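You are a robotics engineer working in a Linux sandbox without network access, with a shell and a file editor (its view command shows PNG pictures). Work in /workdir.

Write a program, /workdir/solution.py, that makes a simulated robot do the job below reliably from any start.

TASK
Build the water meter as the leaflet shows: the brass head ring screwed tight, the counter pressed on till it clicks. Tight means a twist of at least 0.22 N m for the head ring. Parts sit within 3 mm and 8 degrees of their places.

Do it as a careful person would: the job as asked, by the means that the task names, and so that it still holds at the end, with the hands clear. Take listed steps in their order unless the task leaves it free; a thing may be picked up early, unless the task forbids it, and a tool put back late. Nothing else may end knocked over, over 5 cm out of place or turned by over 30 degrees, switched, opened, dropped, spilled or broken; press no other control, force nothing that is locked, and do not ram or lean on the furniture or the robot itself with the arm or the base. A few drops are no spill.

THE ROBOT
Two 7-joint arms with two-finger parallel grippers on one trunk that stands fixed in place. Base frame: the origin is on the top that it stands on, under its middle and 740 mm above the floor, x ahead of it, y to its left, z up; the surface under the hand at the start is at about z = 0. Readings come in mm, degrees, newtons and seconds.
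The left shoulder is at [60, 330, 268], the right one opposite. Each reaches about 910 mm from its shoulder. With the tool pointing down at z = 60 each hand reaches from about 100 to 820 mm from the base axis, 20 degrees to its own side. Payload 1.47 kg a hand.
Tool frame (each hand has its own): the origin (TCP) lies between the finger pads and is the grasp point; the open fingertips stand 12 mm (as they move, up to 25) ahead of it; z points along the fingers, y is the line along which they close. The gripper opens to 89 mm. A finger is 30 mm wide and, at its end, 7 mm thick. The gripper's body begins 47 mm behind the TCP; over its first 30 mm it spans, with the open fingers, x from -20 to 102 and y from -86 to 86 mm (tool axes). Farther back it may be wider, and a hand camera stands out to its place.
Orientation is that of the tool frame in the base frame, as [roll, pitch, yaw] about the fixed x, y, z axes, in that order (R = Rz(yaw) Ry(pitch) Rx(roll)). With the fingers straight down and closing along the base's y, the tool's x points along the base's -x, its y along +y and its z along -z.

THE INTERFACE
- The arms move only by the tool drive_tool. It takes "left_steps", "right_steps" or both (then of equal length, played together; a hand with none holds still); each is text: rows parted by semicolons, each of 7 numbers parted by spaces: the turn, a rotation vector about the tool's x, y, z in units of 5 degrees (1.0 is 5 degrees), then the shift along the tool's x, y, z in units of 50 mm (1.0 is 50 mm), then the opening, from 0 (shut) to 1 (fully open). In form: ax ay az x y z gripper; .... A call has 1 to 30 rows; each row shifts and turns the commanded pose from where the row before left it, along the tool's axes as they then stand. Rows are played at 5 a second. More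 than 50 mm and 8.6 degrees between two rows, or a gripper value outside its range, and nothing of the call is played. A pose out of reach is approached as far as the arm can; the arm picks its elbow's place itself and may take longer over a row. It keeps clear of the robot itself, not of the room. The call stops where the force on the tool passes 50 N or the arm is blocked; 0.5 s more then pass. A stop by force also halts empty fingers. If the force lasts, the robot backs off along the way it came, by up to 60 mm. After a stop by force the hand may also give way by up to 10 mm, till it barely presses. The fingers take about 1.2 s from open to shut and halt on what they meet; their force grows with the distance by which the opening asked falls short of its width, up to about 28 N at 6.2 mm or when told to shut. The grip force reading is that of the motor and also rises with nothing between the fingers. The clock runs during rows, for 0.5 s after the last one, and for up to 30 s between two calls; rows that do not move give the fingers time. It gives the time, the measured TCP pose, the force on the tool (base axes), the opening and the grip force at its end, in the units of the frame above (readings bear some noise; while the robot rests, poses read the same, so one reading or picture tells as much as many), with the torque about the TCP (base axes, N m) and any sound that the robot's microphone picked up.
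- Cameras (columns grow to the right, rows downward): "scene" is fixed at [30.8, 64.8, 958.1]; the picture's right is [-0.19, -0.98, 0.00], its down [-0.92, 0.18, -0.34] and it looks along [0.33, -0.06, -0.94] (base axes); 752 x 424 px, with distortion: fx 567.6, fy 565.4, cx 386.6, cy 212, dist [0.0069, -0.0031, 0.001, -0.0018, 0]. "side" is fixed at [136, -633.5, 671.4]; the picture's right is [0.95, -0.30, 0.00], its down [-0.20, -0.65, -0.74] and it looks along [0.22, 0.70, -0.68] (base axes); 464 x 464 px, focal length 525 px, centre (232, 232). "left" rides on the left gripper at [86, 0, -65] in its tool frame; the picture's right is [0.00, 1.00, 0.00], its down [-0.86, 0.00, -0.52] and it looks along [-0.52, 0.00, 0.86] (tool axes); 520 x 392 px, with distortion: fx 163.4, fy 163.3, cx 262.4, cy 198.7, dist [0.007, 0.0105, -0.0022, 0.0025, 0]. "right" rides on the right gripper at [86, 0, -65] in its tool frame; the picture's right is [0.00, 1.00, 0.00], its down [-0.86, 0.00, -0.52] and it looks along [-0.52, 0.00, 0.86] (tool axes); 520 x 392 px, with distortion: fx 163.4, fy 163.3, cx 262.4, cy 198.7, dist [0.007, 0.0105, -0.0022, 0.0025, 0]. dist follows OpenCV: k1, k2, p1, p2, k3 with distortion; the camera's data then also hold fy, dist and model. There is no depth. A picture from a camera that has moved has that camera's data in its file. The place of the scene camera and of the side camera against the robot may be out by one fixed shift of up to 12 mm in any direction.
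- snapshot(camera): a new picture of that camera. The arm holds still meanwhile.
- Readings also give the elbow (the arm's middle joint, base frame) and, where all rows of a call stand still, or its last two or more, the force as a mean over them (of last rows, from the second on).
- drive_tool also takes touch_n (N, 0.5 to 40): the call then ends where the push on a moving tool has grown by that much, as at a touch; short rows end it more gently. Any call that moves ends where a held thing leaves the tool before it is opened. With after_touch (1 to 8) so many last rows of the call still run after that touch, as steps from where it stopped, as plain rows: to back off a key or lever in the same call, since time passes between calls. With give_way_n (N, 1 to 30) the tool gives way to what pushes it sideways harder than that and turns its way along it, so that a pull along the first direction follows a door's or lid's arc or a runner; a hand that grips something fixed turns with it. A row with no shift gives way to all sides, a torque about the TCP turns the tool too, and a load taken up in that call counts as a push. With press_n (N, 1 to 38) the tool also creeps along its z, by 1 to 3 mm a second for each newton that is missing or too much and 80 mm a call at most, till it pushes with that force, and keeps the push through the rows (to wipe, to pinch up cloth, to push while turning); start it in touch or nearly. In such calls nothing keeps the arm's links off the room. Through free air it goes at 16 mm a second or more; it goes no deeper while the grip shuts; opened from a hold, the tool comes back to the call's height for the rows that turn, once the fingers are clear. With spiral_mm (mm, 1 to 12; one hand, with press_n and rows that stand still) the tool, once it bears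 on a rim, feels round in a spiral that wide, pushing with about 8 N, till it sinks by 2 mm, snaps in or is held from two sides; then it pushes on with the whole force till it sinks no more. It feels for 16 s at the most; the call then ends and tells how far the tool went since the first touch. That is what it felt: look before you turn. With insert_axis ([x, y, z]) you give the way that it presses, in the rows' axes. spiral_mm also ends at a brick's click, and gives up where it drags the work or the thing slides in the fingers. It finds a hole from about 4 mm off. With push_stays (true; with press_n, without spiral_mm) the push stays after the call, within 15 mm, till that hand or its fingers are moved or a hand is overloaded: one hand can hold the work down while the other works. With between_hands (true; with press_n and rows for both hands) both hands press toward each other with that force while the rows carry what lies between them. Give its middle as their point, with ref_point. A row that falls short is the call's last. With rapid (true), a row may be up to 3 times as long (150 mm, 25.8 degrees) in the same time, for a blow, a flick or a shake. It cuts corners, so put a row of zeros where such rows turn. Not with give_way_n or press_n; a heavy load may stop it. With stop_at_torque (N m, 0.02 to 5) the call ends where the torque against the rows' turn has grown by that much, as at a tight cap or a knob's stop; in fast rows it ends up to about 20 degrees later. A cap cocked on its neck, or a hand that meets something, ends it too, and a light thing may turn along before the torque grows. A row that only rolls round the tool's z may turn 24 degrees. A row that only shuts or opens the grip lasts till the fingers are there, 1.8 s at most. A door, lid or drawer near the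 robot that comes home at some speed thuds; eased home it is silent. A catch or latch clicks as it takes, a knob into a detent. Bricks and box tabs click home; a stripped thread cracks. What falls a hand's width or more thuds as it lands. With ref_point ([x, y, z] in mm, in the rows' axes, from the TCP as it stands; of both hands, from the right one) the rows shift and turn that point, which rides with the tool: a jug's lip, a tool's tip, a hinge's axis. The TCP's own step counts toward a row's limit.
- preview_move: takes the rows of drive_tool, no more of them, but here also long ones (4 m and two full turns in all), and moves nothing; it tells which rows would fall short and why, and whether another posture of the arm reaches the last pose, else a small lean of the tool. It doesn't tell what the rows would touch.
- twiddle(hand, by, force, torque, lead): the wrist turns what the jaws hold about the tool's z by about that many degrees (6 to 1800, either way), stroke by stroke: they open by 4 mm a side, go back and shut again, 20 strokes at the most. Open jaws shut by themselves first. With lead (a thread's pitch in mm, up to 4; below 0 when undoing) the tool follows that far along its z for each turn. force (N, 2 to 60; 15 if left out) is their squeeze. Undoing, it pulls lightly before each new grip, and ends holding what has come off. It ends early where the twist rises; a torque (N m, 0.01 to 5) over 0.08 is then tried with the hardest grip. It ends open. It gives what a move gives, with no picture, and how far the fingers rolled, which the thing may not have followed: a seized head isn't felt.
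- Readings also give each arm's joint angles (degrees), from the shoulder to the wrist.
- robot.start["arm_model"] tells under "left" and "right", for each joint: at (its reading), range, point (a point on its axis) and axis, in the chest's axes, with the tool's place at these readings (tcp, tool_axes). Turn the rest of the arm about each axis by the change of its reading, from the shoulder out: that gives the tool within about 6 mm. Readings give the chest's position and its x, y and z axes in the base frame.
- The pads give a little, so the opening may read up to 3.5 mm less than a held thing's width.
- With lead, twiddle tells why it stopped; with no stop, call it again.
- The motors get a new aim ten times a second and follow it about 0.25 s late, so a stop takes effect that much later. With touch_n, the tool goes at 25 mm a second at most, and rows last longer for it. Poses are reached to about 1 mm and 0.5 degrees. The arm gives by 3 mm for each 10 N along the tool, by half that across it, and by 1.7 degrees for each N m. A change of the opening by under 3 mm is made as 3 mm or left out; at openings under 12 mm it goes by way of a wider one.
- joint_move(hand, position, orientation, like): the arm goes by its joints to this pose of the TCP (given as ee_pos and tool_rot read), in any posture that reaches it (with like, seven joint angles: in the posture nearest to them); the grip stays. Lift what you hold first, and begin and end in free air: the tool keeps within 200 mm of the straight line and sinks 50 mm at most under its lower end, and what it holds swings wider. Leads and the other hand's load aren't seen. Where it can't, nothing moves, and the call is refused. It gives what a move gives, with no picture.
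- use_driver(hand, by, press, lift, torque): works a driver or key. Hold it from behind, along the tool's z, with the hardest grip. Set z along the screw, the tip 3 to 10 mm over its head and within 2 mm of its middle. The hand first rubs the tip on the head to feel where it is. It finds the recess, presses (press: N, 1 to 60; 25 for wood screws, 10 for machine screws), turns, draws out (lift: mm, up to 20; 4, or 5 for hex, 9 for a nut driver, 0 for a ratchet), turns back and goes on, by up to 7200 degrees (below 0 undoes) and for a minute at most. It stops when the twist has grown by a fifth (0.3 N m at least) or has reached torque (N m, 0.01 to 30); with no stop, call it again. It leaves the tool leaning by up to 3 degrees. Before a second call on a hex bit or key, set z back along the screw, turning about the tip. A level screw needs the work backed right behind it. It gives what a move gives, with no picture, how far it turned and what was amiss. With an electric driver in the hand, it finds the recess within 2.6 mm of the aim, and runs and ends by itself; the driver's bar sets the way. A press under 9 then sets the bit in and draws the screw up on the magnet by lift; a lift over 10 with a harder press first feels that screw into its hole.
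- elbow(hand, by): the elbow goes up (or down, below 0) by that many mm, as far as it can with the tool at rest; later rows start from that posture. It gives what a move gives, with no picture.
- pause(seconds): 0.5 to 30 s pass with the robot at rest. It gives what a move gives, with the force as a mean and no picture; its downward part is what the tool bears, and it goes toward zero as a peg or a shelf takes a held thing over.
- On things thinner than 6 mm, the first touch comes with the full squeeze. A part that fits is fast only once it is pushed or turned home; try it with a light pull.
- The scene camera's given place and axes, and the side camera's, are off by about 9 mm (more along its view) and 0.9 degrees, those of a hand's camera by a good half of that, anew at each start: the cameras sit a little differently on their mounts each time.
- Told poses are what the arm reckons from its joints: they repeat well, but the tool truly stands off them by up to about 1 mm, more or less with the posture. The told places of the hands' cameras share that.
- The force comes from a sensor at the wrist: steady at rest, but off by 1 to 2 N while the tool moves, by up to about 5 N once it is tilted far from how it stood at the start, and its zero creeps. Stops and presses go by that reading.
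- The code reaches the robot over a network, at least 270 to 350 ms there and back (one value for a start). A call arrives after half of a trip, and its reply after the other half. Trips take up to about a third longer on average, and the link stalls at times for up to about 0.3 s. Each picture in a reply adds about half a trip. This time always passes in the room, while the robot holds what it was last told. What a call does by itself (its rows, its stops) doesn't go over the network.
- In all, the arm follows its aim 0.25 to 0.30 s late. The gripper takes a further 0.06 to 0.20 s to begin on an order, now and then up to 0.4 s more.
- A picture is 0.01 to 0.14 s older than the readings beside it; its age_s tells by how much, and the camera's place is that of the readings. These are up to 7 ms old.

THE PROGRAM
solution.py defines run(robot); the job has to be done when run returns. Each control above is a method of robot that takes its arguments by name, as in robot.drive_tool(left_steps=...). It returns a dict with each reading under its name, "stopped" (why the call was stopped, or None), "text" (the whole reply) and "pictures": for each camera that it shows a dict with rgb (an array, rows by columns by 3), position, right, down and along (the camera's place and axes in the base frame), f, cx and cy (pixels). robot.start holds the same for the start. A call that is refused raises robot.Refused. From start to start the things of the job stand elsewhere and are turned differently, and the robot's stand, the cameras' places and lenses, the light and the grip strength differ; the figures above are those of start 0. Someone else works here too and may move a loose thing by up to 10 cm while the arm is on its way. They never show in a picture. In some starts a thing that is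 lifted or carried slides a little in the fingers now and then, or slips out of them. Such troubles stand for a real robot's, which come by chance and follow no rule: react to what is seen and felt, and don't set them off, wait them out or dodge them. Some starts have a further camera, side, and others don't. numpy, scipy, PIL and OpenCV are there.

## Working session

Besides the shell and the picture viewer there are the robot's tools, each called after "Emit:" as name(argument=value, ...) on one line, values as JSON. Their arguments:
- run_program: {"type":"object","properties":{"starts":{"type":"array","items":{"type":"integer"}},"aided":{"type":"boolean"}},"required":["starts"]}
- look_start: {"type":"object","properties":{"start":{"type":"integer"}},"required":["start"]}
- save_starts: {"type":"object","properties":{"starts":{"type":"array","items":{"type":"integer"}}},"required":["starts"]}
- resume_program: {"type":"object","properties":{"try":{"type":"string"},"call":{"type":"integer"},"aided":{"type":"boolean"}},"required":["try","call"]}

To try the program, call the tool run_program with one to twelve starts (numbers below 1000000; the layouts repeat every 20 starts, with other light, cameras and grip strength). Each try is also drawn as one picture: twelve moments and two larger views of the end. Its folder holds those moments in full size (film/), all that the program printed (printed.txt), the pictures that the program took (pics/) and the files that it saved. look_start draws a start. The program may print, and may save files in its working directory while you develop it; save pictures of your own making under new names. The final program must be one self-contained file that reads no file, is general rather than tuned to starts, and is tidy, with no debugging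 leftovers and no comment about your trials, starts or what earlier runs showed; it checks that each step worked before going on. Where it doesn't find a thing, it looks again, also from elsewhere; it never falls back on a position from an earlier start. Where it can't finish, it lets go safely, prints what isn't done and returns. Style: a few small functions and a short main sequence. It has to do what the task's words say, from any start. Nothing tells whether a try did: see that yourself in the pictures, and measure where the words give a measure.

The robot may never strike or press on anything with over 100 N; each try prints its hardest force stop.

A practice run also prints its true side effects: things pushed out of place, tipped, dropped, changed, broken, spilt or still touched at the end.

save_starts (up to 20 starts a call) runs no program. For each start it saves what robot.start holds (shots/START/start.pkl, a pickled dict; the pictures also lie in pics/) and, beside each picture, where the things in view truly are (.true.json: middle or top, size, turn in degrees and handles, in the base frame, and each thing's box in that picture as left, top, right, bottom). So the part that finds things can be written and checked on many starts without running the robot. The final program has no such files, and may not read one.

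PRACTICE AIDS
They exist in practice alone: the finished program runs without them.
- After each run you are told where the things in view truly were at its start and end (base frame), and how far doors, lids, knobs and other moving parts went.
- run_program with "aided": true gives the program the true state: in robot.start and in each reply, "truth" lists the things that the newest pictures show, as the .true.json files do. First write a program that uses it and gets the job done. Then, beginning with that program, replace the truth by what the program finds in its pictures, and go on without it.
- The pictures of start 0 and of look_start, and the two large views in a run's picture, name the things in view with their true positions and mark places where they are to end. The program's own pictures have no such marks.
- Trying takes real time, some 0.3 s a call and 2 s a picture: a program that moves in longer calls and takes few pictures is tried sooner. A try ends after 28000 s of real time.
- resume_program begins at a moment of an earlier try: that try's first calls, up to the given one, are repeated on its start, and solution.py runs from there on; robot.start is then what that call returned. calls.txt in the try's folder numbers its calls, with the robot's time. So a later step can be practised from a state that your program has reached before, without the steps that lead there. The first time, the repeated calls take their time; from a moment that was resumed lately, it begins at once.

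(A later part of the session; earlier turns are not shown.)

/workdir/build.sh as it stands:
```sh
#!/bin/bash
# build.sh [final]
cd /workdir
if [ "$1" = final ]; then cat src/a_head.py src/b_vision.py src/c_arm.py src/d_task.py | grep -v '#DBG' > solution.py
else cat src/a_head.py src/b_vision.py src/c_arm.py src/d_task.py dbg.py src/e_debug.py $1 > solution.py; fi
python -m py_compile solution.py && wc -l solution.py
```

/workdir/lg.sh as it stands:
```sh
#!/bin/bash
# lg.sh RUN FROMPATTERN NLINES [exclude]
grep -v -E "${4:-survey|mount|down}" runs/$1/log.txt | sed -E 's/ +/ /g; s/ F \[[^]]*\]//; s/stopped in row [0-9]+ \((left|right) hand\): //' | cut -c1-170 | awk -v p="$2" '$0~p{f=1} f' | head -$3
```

View /workdir/tmp/a.png

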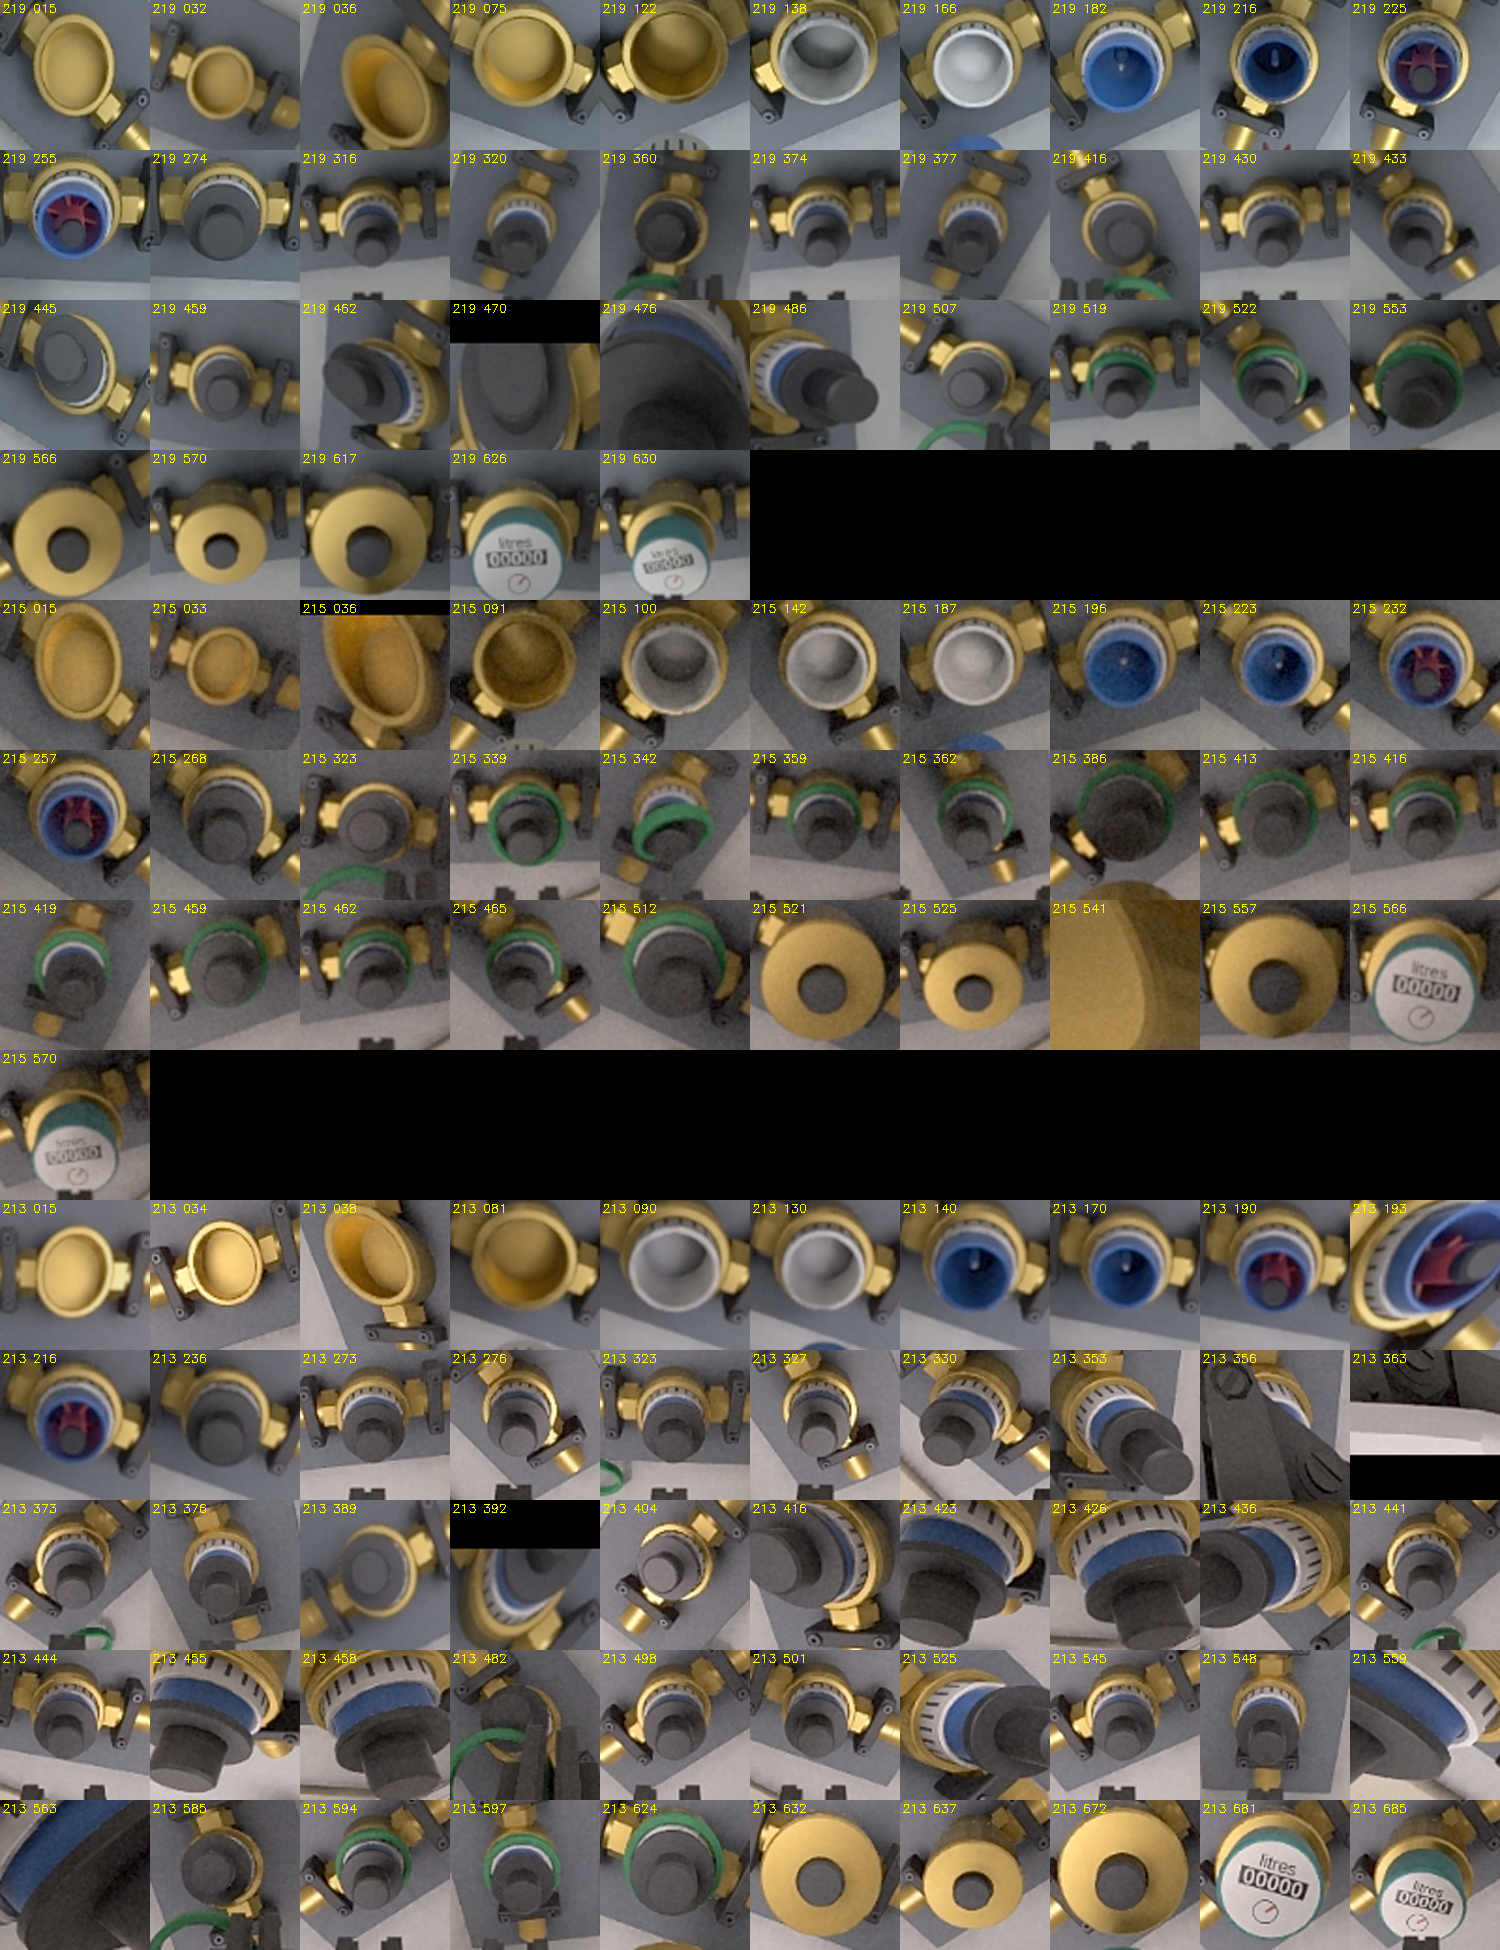

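Emit:
run_program(starts=[210,213,215,219], aided=true)

```text
start 210: the program ran to its end; ended at 1007 s after 516 calls; force stops 0; side effects: none; picture: runs/086_start210/film.png
truly, at the start (base frame, mm): water meter body middle [279.0, -126.0, 22.0], turned 33.0 degrees; strainer basket middle [112.0, 88.0, 17.0], turned -54.0 degrees; measuring chamber middle [345.0, 196.0, 26.0], turned -2.0 degrees; impeller middle [266.0, 161.0, 29.0], turned -161.0 degrees; chamber cover middle [430.0, 51.0, 18.0], turned 33.0 degrees; sealing ring middle [162.0, -324.0, 4.0], turned 46.0 degrees; head ring middle [417.0, -474.0, 22.0], turned -58.0 degrees; counter middle [310.0, -351.0, 17.0], turned 67.0 degrees; water meter leaflet middle [592.0, -17.0, 133.0], turned -92.0 degrees; meter insert tray middle [336.0, 146.0, 6.0], turned -85.0 degrees; meter head tray middle [346.0, -391.0, 6.0], turned -84.0 degrees
truly, at the end (base frame, mm): water meter body middle [279.0, -126.0, 22.0], turned 33.0 degrees; strainer basket middle [279.0, -126.0, 36.0], turned -87.0 degrees; measuring chamber middle [278.0, -126.0, 42.0], turned -59.0 degrees; impeller middle [278.0, -126.0, 50.0], turned 142.0 degrees; chamber cover middle [279.0, -126.0, 70.0], turned 47.0 degrees; sealing ring middle [279.0, -126.0, 48.0], turned 1.0 degrees; head ring middle [279.0, -126.0, 54.0], turned -15.0 degrees; counter middle [279.0, -126.0, 83.0], turned 88.0 degrees; meter head tray middle [346.0, -391.0, 6.0], turned -84.0 degrees; meter insert tray middle [336.0, 146.0, 6.0], turned -85.0 degrees
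Setback: the strainer basket slipped out.
Setback: the strainer basket has moved.
Setback: the impeller does not go in.
The meter is built.

start 213: the program ran to its end; ended at 800 s after 443 calls; force stops 0; side effects: none; picture: runs/086_start213/film.png
truly, at the start (base frame, mm): water meter body middle [288.0, -10.0, 22.0], turned -172.0 degrees; strainer basket middle [218.0, 203.0, 22.0], turned 90.0 degrees; measuring chamber middle [239.0, 303.0, 26.0], turned 99.0 degrees; impeller middle [168.0, 189.0, 29.0], turned -26.0 degrees; chamber cover middle [318.0, 132.0, 18.0], turned -139.0 degrees; sealing ring middle [93.0, -230.0, 4.0], turned 150.0 degrees; head ring middle [372.0, -279.0, 22.0], turned 84.0 degrees; counter middle [307.0, -323.0, 17.0], turned -86.0 degrees; water meter leaflet middle [551.0, -18.0, 133.0], turned -91.0 degrees; meter head tray middle [314.0, -280.0, 6.0], turned -86.0 degrees; meter insert tray middle [259.0, 217.0, 6.0], turned -93.0 degrees
truly, at the end (base frame, mm): water meter body middle [289.0, -11.0, 22.0], turned -172.0 degrees; strainer basket middle [289.0, -11.0, 36.0], turned 128.0 degrees; measuring chamber middle [289.0, -11.0, 42.0], turned 28.0 degrees; impeller middle [288.0, -11.0, 50.0], turned -35.0 degrees; chamber cover middle [289.0, -11.0, 70.0], turned 179.0 degrees; sealing ring middle [289.0, -11.0, 48.0], turned 64.0 degrees; head ring middle [289.0, -11.0, 54.0], turned 115.0 degrees; counter middle [289.0, -11.0, 83.0], turned -37.0 degrees; meter head tray middle [314.0, -280.0, 6.0], turned -86.0 degrees; meter insert tray middle [259.0, 217.0, 6.0], turned -93.0 degrees
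Setback: the strainer basket has moved.
Setback: the counter slipped out.
The meter is built.

start 215: the program ran to its end; ended at 747 s after 375 calls; force stops 0; side effects: none; picture: runs/086_start215/film.png
truly, at the start (base frame, mm): water meter body middle [342.0, -32.0, 22.0], turned -29.0 degrees; strainer basket middle [103.0, 179.0, 17.0], turned 121.0 degrees; measuring chamber middle [315.0, 324.0, 26.0], turned -21.0 degrees; impeller middle [282.0, 239.0, 29.0], turned 80.0 degrees; chamber cover middle [317.0, 131.0, 18.0], turned 51.0 degrees; sealing ring middle [144.0, -231.0, 4.0], turned 143.0 degrees; head ring middle [393.0, -229.0, 22.0], turned 79.0 degrees; counter middle [314.0, -230.0, 17.0], turned -70.0 degrees; meter insert tray middle [334.0, 235.0, 6.0], turned -85.0 degrees; water meter leaflet middle [580.0, -30.0, 133.0], turned -92.0 degrees; meter head tray middle [320.0, -260.0, 6.0], turned -90.0 degrees
truly, at the end (base frame, mm): water meter body middle [342.0, -32.0, 22.0], turned -29.0 degrees; strainer basket middle [342.0, -32.0, 36.0], turned 123.0 degrees; measuring chamber middle [342.0, -32.0, 42.0], turned -113.0 degrees; impeller middle [343.0, -32.0, 50.0], turned 49.0 degrees; chamber cover middle [342.0, -32.0, 70.0], turned 11.0 degrees; sealing ring middle [341.0, -32.0, 48.0], turned -2.0 degrees; head ring middle [342.0, -32.0, 54.0], turned 113.0 degrees; counter middle [342.0, -32.0, 83.0], turned -41.0 degrees; meter head tray middle [320.0, -260.0, 6.0], turned -90.0 degrees; meter insert tray middle [334.0, 235.0, 6.0], turned -85.0 degrees
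The meter is built.

start 219: the program ran to its end; ended at 734 s after 394 calls; force stops 0; side effects: none; picture: runs/086_start219/film.png
truly, at the start (base frame, mm): water meter body middle [326.0, -20.0, 22.0], turned 147.0 degrees; strainer basket middle [164.0, 310.0, 22.0], turned 145.0 degrees; measuring chamber middle [359.0, 215.0, 21.0], turned -7.0 degrees; impeller middle [178.0, 231.0, 29.0], turned 24.0 degrees; chamber cover middle [285.0, 139.0, 18.0], turned 84.0 degrees; sealing ring middle [76.0, -188.0, 4.0], turned 31.0 degrees; head ring middle [284.0, -301.0, 22.0], turned -85.0 degrees; counter middle [337.0, -367.0, 17.0], turned -86.0 degrees; water meter leaflet middle [569.0, -122.0, 133.0], turned -89.0 degrees; meter head tray middle [311.0, -281.0, 6.0], turned -81.0 degrees; meter insert tray middle [236.0, 217.0, 6.0], turned -94.0 degrees
truly, at the end (base frame, mm): water meter body middle [326.0, -20.0, 22.0], turned 147.0 degrees; strainer basket middle [327.0, -20.0, 36.0], turned -151.0 degrees; measuring chamber middle [327.0, -19.0, 42.0], turned -117.0 degrees; impeller middle [327.0, -19.0, 50.0], turned 26.0 degrees; chamber cover middle [327.0, -20.0, 70.0], turned 128.0 degrees; sealing ring middle [326.0, -20.0, 48.0], turned 123.0 degrees; head ring middle [326.0, -20.0, 54.0], turned 20.0 degrees; counter middle [327.0, -20.0, 83.0], turned -26.0 degrees; meter head tray middle [311.0, -281.0, 6.0], turned -81.0 degrees; meter insert tray middle [236.0, 217.0, 6.0], turned -94.0 degrees
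The meter is built.
```

```bash
cd /workdir && cat > x1.py <<'EOF'
def run(robot):
    print(robot.start['text'][:1200])
    r = robot.snapshot(camera='left')
    for t in r.get('truth', []):
        if 'strainer' in t['name'] or 'body' in t['name']: print(t)
EOF
./build.sh x1.py; ./lg.sh 086_start210 "build impeller" 40 | cut -c1-200; grep -h "miss" runs/086_start*/log.txt | tr '\n' ' ' | sed 's/ *miss//g'
```

```text
1315 solution.py
== mark build impeller 350.3
v028 find impeller q 1.46 p [264.9 161.3 3. ] t 0 err [-1.1 0.3 -2.6] tt 0
approach left tried 1 trouble 953.0 1705.0 price 503.0 [-0. 0. -1.] [ -0. -0. -24.89] room [122.7] [ 44. -21. -9. 156. -4. 46. 19.] 50.0
v030 level impeller q 1.45 p [264.2 161.5 3.1] t 0 err [-1.8 0.5 -2.5] tt 0 [1.01 1.71] 1.03
v031 level impeller q 1.50 p [264.5 161.4 3.7] t 0 err [-1.5 0.4 -1.9] tt 0 [1.01 1.72 1.65] 1.02
== mark grip impeller 376.5
v032 same impeller q 1.33 p [258.2 -91. 78.5] t 0 err [-1.7 2.1 -3.1] tt 0
v032 slid impeller q 1.40 p [260.3 -93.9 81.8] t 0 err [ 0.3 -0.8 0.2] tt 0
v032 meter body q 1.33 p [ 279.7 -126. 0. ] t 0 err [ 0.7 -0. 0. ] tt 0
== mark lower impeller 397.8
 miss 42.9
 * 400.1 left [ 280.7 -127.8 122.6] w 10.8 "touch
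 miss 34.0
 miss 30.8
v033 same impeller q 0.90 p [259. -88.8 78.6] t 0 err [-3.9 6.1 -5. ] tt 9
v033 slid impeller q 1.17 p [261. -93. 83.3] t 0 err [-2. 2. -0.3] tt 9
v033 meter body q 1.41 p [ 278.9 -125.6 0. ] t 0 err [-0.1 0.4 0. ] tt 0
== mark lower impeller 428.7
 miss 42.9
 * 430.6 left [ 278.9 -124.9 120.4] w 10.8 "touch
 miss 36.5
 miss 30.2
v034 same impeller q 0.82 p [258.7 -91.2 79. ] t 0 err [-4.3 4.8 -1.6] tt 21
v034 slid impeller q 0.85 p [261. -93.8 82. ] t 0 err [-2. 2.2 1.4] tt 21
v034 meter body q 1.37 p [ 278.8 -126.1 0. ] t 0 err [-0.2 -0.1 0. ] tt 0
== mark lower impeller 468.9
 miss 43.1
 * 471.1 left [ 279.9 -126.3 118.7] w 10.8 "touch
 miss 34.8
 miss 34.0
STUCK the impeller does not go in
 * 501.4 left [292.5 75.6 63.5] w 10.8 "touch
 * 504.1 left [292.5 75.6 63.3] w 10.8 "touch
 true release ([297.0, 72.0, 31.0], [4.0, 57.0], 14) tcp [292.7 75.3 63.4] w 10.8 27.4
== mark build impeller 510.7
v035 seated impeller q 0.01 p [ 275.9 -123.8 28.5] t 0 err [ -25.1 -191.8 22.9] tt 0
v036 find impeller q 1.49 p [300. 69.5 2.5] t 1 err [-0.8 1.4 -3.1] tt 0
v039 rests impeller q 1.37 p [300.7 68.7 4.6] t 1 err [-0.1 0.6 -1. ] tt 0 4 [ 0.01 -0. 1. ]
approach left tried 1 trouble 351.0 1128.0 price -99.0 [-0. 0. -1.] [ -0. -0. -24.89] room [118.26] [ 26. -22. 15. 156. 7. 46. -15.] 52.0
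v041 level impeller q 1.90 p [301.4 68.2 5.6] t 0 err [ 0.4 0.2 -0. ] tt 0 [1.86 2. ] 1.02
 28.9 20.9 -2.6 36.7 28.7 -0.9 42.9 34.0 30.8 42.9 36.5 30.2 43.1 34.8 34.0 42.3 0.6 0.6 21.1 -0.6 -0.6 46.9 1.5 1.5 15.1 8.5 0.5 29.6 0.6 0.6 36.8 -1.7 -1.7 43.0 0.4 0.4 20.8 -0.7 -0.7 47.3 2.0 2.0 14.8 7.2 -0.1 29.2 0.3 0.3 35.8 -0.1 -0.1 42.3 18.8 -1.3 20.8 -0.5 -0.5 47.1 8.5 -0.8 15.4 8.0 -0.4 29.4 26.3 5.5 36.4 0.8 0.8 42.3 0.7 0.7 20.4 -0.5 -0.5 47.3 10.4 0.6 14.9 9.1 0.2 
```

Emit:
resume_program(try="085_start210", call=68, aided=true)

```text
start 210: the program ran to its end; ended at 138 s after 1 calls; force stops 0; side effects: wm basket is still touched; picture: runs/087_start210/film.png
truly, at the start (base frame, mm): water meter body middle [279.0, -126.0, 22.0], turned 33.0 degrees; strainer basket middle [112.0, 88.0, 17.0], turned -54.0 degrees; measuring chamber middle [345.0, 196.0, 26.0], turned -2.0 degrees; impeller middle [266.0, 161.0, 29.0], turned -161.0 degrees; chamber cover middle [430.0, 51.0, 18.0], turned 33.0 degrees; sealing ring middle [162.0, -324.0, 4.0], turned 46.0 degrees; head ring middle [417.0, -474.0, 22.0], turned -58.0 degrees; counter middle [310.0, -351.0, 17.0], turned 67.0 degrees; water meter leaflet middle [592.0, -17.0, 133.0], turned -92.0 degrees; meter insert tray middle [336.0, 146.0, 6.0], turned -85.0 degrees; meter head tray middle [346.0, -391.0, 6.0], turned -84.0 degrees
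truly, at the end (base frame, mm): water meter body middle [279.0, -126.0, 22.0], turned 33.0 degrees; strainer basket middle [281.0, -127.0, 60.0], turned 176.0 degrees; measuring chamber middle [345.0, 196.0, 26.0], turned -2.0 degrees; impeller middle [266.0, 161.0, 29.0], turned -161.0 degrees; chamber cover middle [430.0, 51.0, 18.0], turned 33.0 degrees; sealing ring middle [162.0, -324.0, 4.0], turned 46.0 degrees; head ring middle [417.0, -474.0, 22.0], turned -58.0 degrees; counter middle [310.0, -351.0, 17.0], turned 67.0 degrees; meter head tray middle [346.0, -391.0, 6.0], turned -84.0 degrees; meter insert tray middle [336.0, 146.0, 6.0], turned -85.0 degrees; water meter leaflet middle [592.0, -17.0, 133.0], turned -92.0 degrees
clock: 137.1
left_ee_pos: [281.2, -127.0, 94.0]
left_tool_rot: [-179.9, 0.2, -39.8]
left_ft_force: [-0.1, 0.5, 0.8]
left_ft_torque: [0.04, 0.03, -0.01]
left_width: 36.3
left_gripper_force: 26.7
left_joint angles: [45.8, 18.4, 19.2, 118.1, -8.5, 44.9, 30.4]
left_elbow: [145.1, 218.0, 529.8]
right_ee_pos: [289.8, -490.1, 269.7]
right_tool_rot: [179.9, -0.1, -0.1]
right_ft_force: [0.0, -0.1, -0.3]
right_ft_torque: [0.02, -0.01, 0.0]
right_width: 88.7
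right_gripper_force: 0.1
right_joint angles: [-41.2, -40.0, 4.9, 144.2, 3.2, 75.6, -38.1]
right_elbow: [-49.1, -229.1, 526.0]
left joints allow a turn about the tool's z of: [240.0, -150.0]
chest position: [-0.2, -0.0, 268.0]
chest axes: [[1.0, 0.0, 0.0], [0.0, 1.0, 0.0], [0.0, 0.0, 1.0]]
stopped in row 6 (left hand): the force on the tool changed by as much as was asked; the commanded pose now lies on the row's line, as far along as the tool got
{'name': 'water meter body', 'centre': [279.0, -126.0, 22.0], 'size': [170.0, 110.0, 44.0], 'yaw': 33.0, 'tilt': 0, 'foot_top_z': [0.0, 44.0]}
{'name': 'strainer basket', 'centre': [281.0, -127.0, 60.0], 'size': [37.0, 37.0, 33.0], 'yaw': 176.0, 'tilt': 0, 'foot_top_z': [44.0, 77.0]}
```

Emit:
resume_program(try="085_start210", call=69, aided=true)

```text
start 210: the program ran to its end; ended at 144 s after 1 calls; force stops 0; side effects: wm basket is still touched; picture: runs/088_start210/film.png
truly, at the start (base frame, mm): water meter body middle [279.0, -126.0, 22.0], turned 33.0 degrees; strainer basket middle [112.0, 88.0, 17.0], turned -54.0 degrees; measuring chamber middle [345.0, 196.0, 26.0], turned -2.0 degrees; impeller middle [266.0, 161.0, 29.0], turned -161.0 degrees; chamber cover middle [430.0, 51.0, 18.0], turned 33.0 degrees; sealing ring middle [162.0, -324.0, 4.0], turned 46.0 degrees; head ring middle [417.0, -474.0, 22.0], turned -58.0 degrees; counter middle [310.0, -351.0, 17.0], turned 67.0 degrees; water meter leaflet middle [592.0, -17.0, 133.0], turned -92.0 degrees; meter insert tray middle [336.0, 146.0, 6.0], turned -85.0 degrees; meter head tray middle [346.0, -391.0, 6.0], turned -84.0 degrees
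truly, at the end (base frame, mm): water meter body middle [279.0, -126.0, 22.0], turned 33.0 degrees; strainer basket middle [280.0, -127.0, 48.0], turned 177.0 degrees; measuring chamber middle [345.0, 196.0, 26.0], turned -2.0 degrees; impeller middle [266.0, 161.0, 29.0], turned -161.0 degrees; chamber cover middle [430.0, 51.0, 18.0], turned 33.0 degrees; sealing ring middle [162.0, -324.0, 4.0], turned 46.0 degrees; head ring middle [417.0, -474.0, 22.0], turned -58.0 degrees; counter middle [310.0, -351.0, 17.0], turned 67.0 degrees; meter head tray middle [346.0, -391.0, 6.0], turned -84.0 degrees; meter insert tray middle [336.0, 146.0, 6.0], turned -85.0 degrees; water meter leaflet middle [592.0, -17.0, 133.0], turned -92.0 degrees
clock: 143.6
left_ee_pos: [282.2, -128.0, 81.0]
left_tool_rot: [179.1, 0.0, -39.9]
left_ft_force: [-0.5, -0.4, 0.9]
left_mean force: [-2.69, 1.14, 4.58]
left_ft_torque: [-0.04, -0.08, -0.03]
left_width: 36.3
left_gripper_force: 26.2
left_joint angles: [45.4, 19.8, 19.2, 118.8, -8.3, 42.3, 29.8]
left_elbow: [150.1, 213.9, 526.9]
right_ee_pos: [289.6, -490.0, 269.7]
right_tool_rot: [179.9, -0.1, -0.1]
right_ft_force: [0.0, 0.0, -0.4]
right_mean force: [0.0, 0.05, -0.25]
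right_ft_torque: [0.0, 0.0, 0.01]
right_width: 88.7
right_gripper_force: 0.1
right_joint angles: [-41.1, -40.0, 4.9, 144.2, 3.2, 75.6, -38.1]
right_elbow: [-49.0, -229.0, 526.0]
left joints allow a turn about the tool's z of: [240.0, -160.0]
the left tool went since the first touch: [1.2, -0.7, -12.9]
chest position: [-0.2, -0.0, 268.0]
chest axes: [[1.0, 0.0, 0.0], [0.0, 1.0, 0.0], [0.0, 0.0, 1.0]]
stopped in row 3 (left hand): it sank and bears again, or is held from two sides; the commanded pose is now the measured one
{'name': 'water meter body', 'centre': [279.0, -126.0, 22.0], 'size': [170.0, 110.0, 44.0], 'yaw': 33.0, 'tilt': 0, 'foot_top_z': [0.0, 44.0]}
{'name': 'strainer basket', 'centre': [280.0, -127.0, 48.0], 'size': [37.0, 37.0, 33.0], 'yaw': 177.0, 'tilt': 9, 'foot_top_z': [28.0, 68.0]}
```

Emit:
resume_program(try="085_start210", call=63, aided=true)

```text
start 210: the program ran to its end; ended at 129 s after 1 calls; force stops 0; side effects: wm basket is still touched; picture: runs/089_start210/film.png
truly, at the start (base frame, mm): water meter body middle [279.0, -126.0, 22.0], turned 33.0 degrees; strainer basket middle [112.0, 88.0, 17.0], turned -54.0 degrees; measuring chamber middle [345.0, 196.0, 26.0], turned -2.0 degrees; impeller middle [266.0, 161.0, 29.0], turned -161.0 degrees; chamber cover middle [430.0, 51.0, 18.0], turned 33.0 degrees; sealing ring middle [162.0, -324.0, 4.0], turned 46.0 degrees; head ring middle [417.0, -474.0, 22.0], turned -58.0 degrees; counter middle [310.0, -351.0, 17.0], turned 67.0 degrees; water meter leaflet middle [592.0, -17.0, 133.0], turned -92.0 degrees; meter insert tray middle [336.0, 146.0, 6.0], turned -85.0 degrees; meter head tray middle [346.0, -391.0, 6.0], turned -84.0 degrees
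truly, at the end (base frame, mm): water meter body middle [279.0, -126.0, 22.0], turned 33.0 degrees; strainer basket middle [247.0, -101.0, 84.0], turned 176.0 degrees; measuring chamber middle [345.0, 196.0, 26.0], turned -2.0 degrees; impeller middle [266.0, 161.0, 29.0], turned -161.0 degrees; chamber cover middle [430.0, 51.0, 18.0], turned 33.0 degrees; sealing ring middle [162.0, -324.0, 4.0], turned 46.0 degrees; head ring middle [417.0, -474.0, 22.0], turned -58.0 degrees; counter middle [310.0, -351.0, 17.0], turned 67.0 degrees; meter insert tray middle [336.0, 146.0, 6.0], turned -85.0 degrees; meter head tray middle [346.0, -391.0, 6.0], turned -84.0 degrees; water meter leaflet middle [592.0, -17.0, 133.0], turned -92.0 degrees
taken
{'name': 'water meter body', 'centre': [279.0, -126.0, 22.0], 'size': [170.0, 110.0, 44.0], 'yaw': 33.0, 'tilt': 0, 'foot_top_z': [0.0, 44.0]}
{'name': 'strainer basket', 'centre': [247.0, -101.0, 84.0], 'size': [37.0, 37.0, 33.0], 'yaw': 176.0, 'tilt': 0, 'foot_top_z': [68.0, 101.0]}
```

```bash
cd /workdir && cat > sq.py <<'EOF'
# sq.py RUN from to : hand pictures, cropped round the fingers
import sys,glob,cv2,numpy as np
tiles=[]
for f in sorted(glob.glob(f'runs/{sys.argv[1]}/pics/*_left.png')+glob.glob(f'runs/{sys.argv[1]}/pics/*_right.png')):
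    n=int(f.split('/')[-1].split('_')[0])
    if int(sys.argv[2])<=n<=int(sys.argv[3]):
        im=(255*(cv2.imread(f)[110:310,162:362]/255.)**.65).astype(np.uint8).copy(); cv2.putText(im,str(n),(2,12),0,.45,(0,255,255),1); tiles.append(im)
while len(tiles)%8: tiles.append(0*tiles[0])
cv2.imwrite('tmp/a.png',np.vstack([np.hstack(tiles[i:i+8]) for i in range(0,len(tiles),8)]))
EOF
python sq.py 085_start213 240 597
```

```text
(no output)
```

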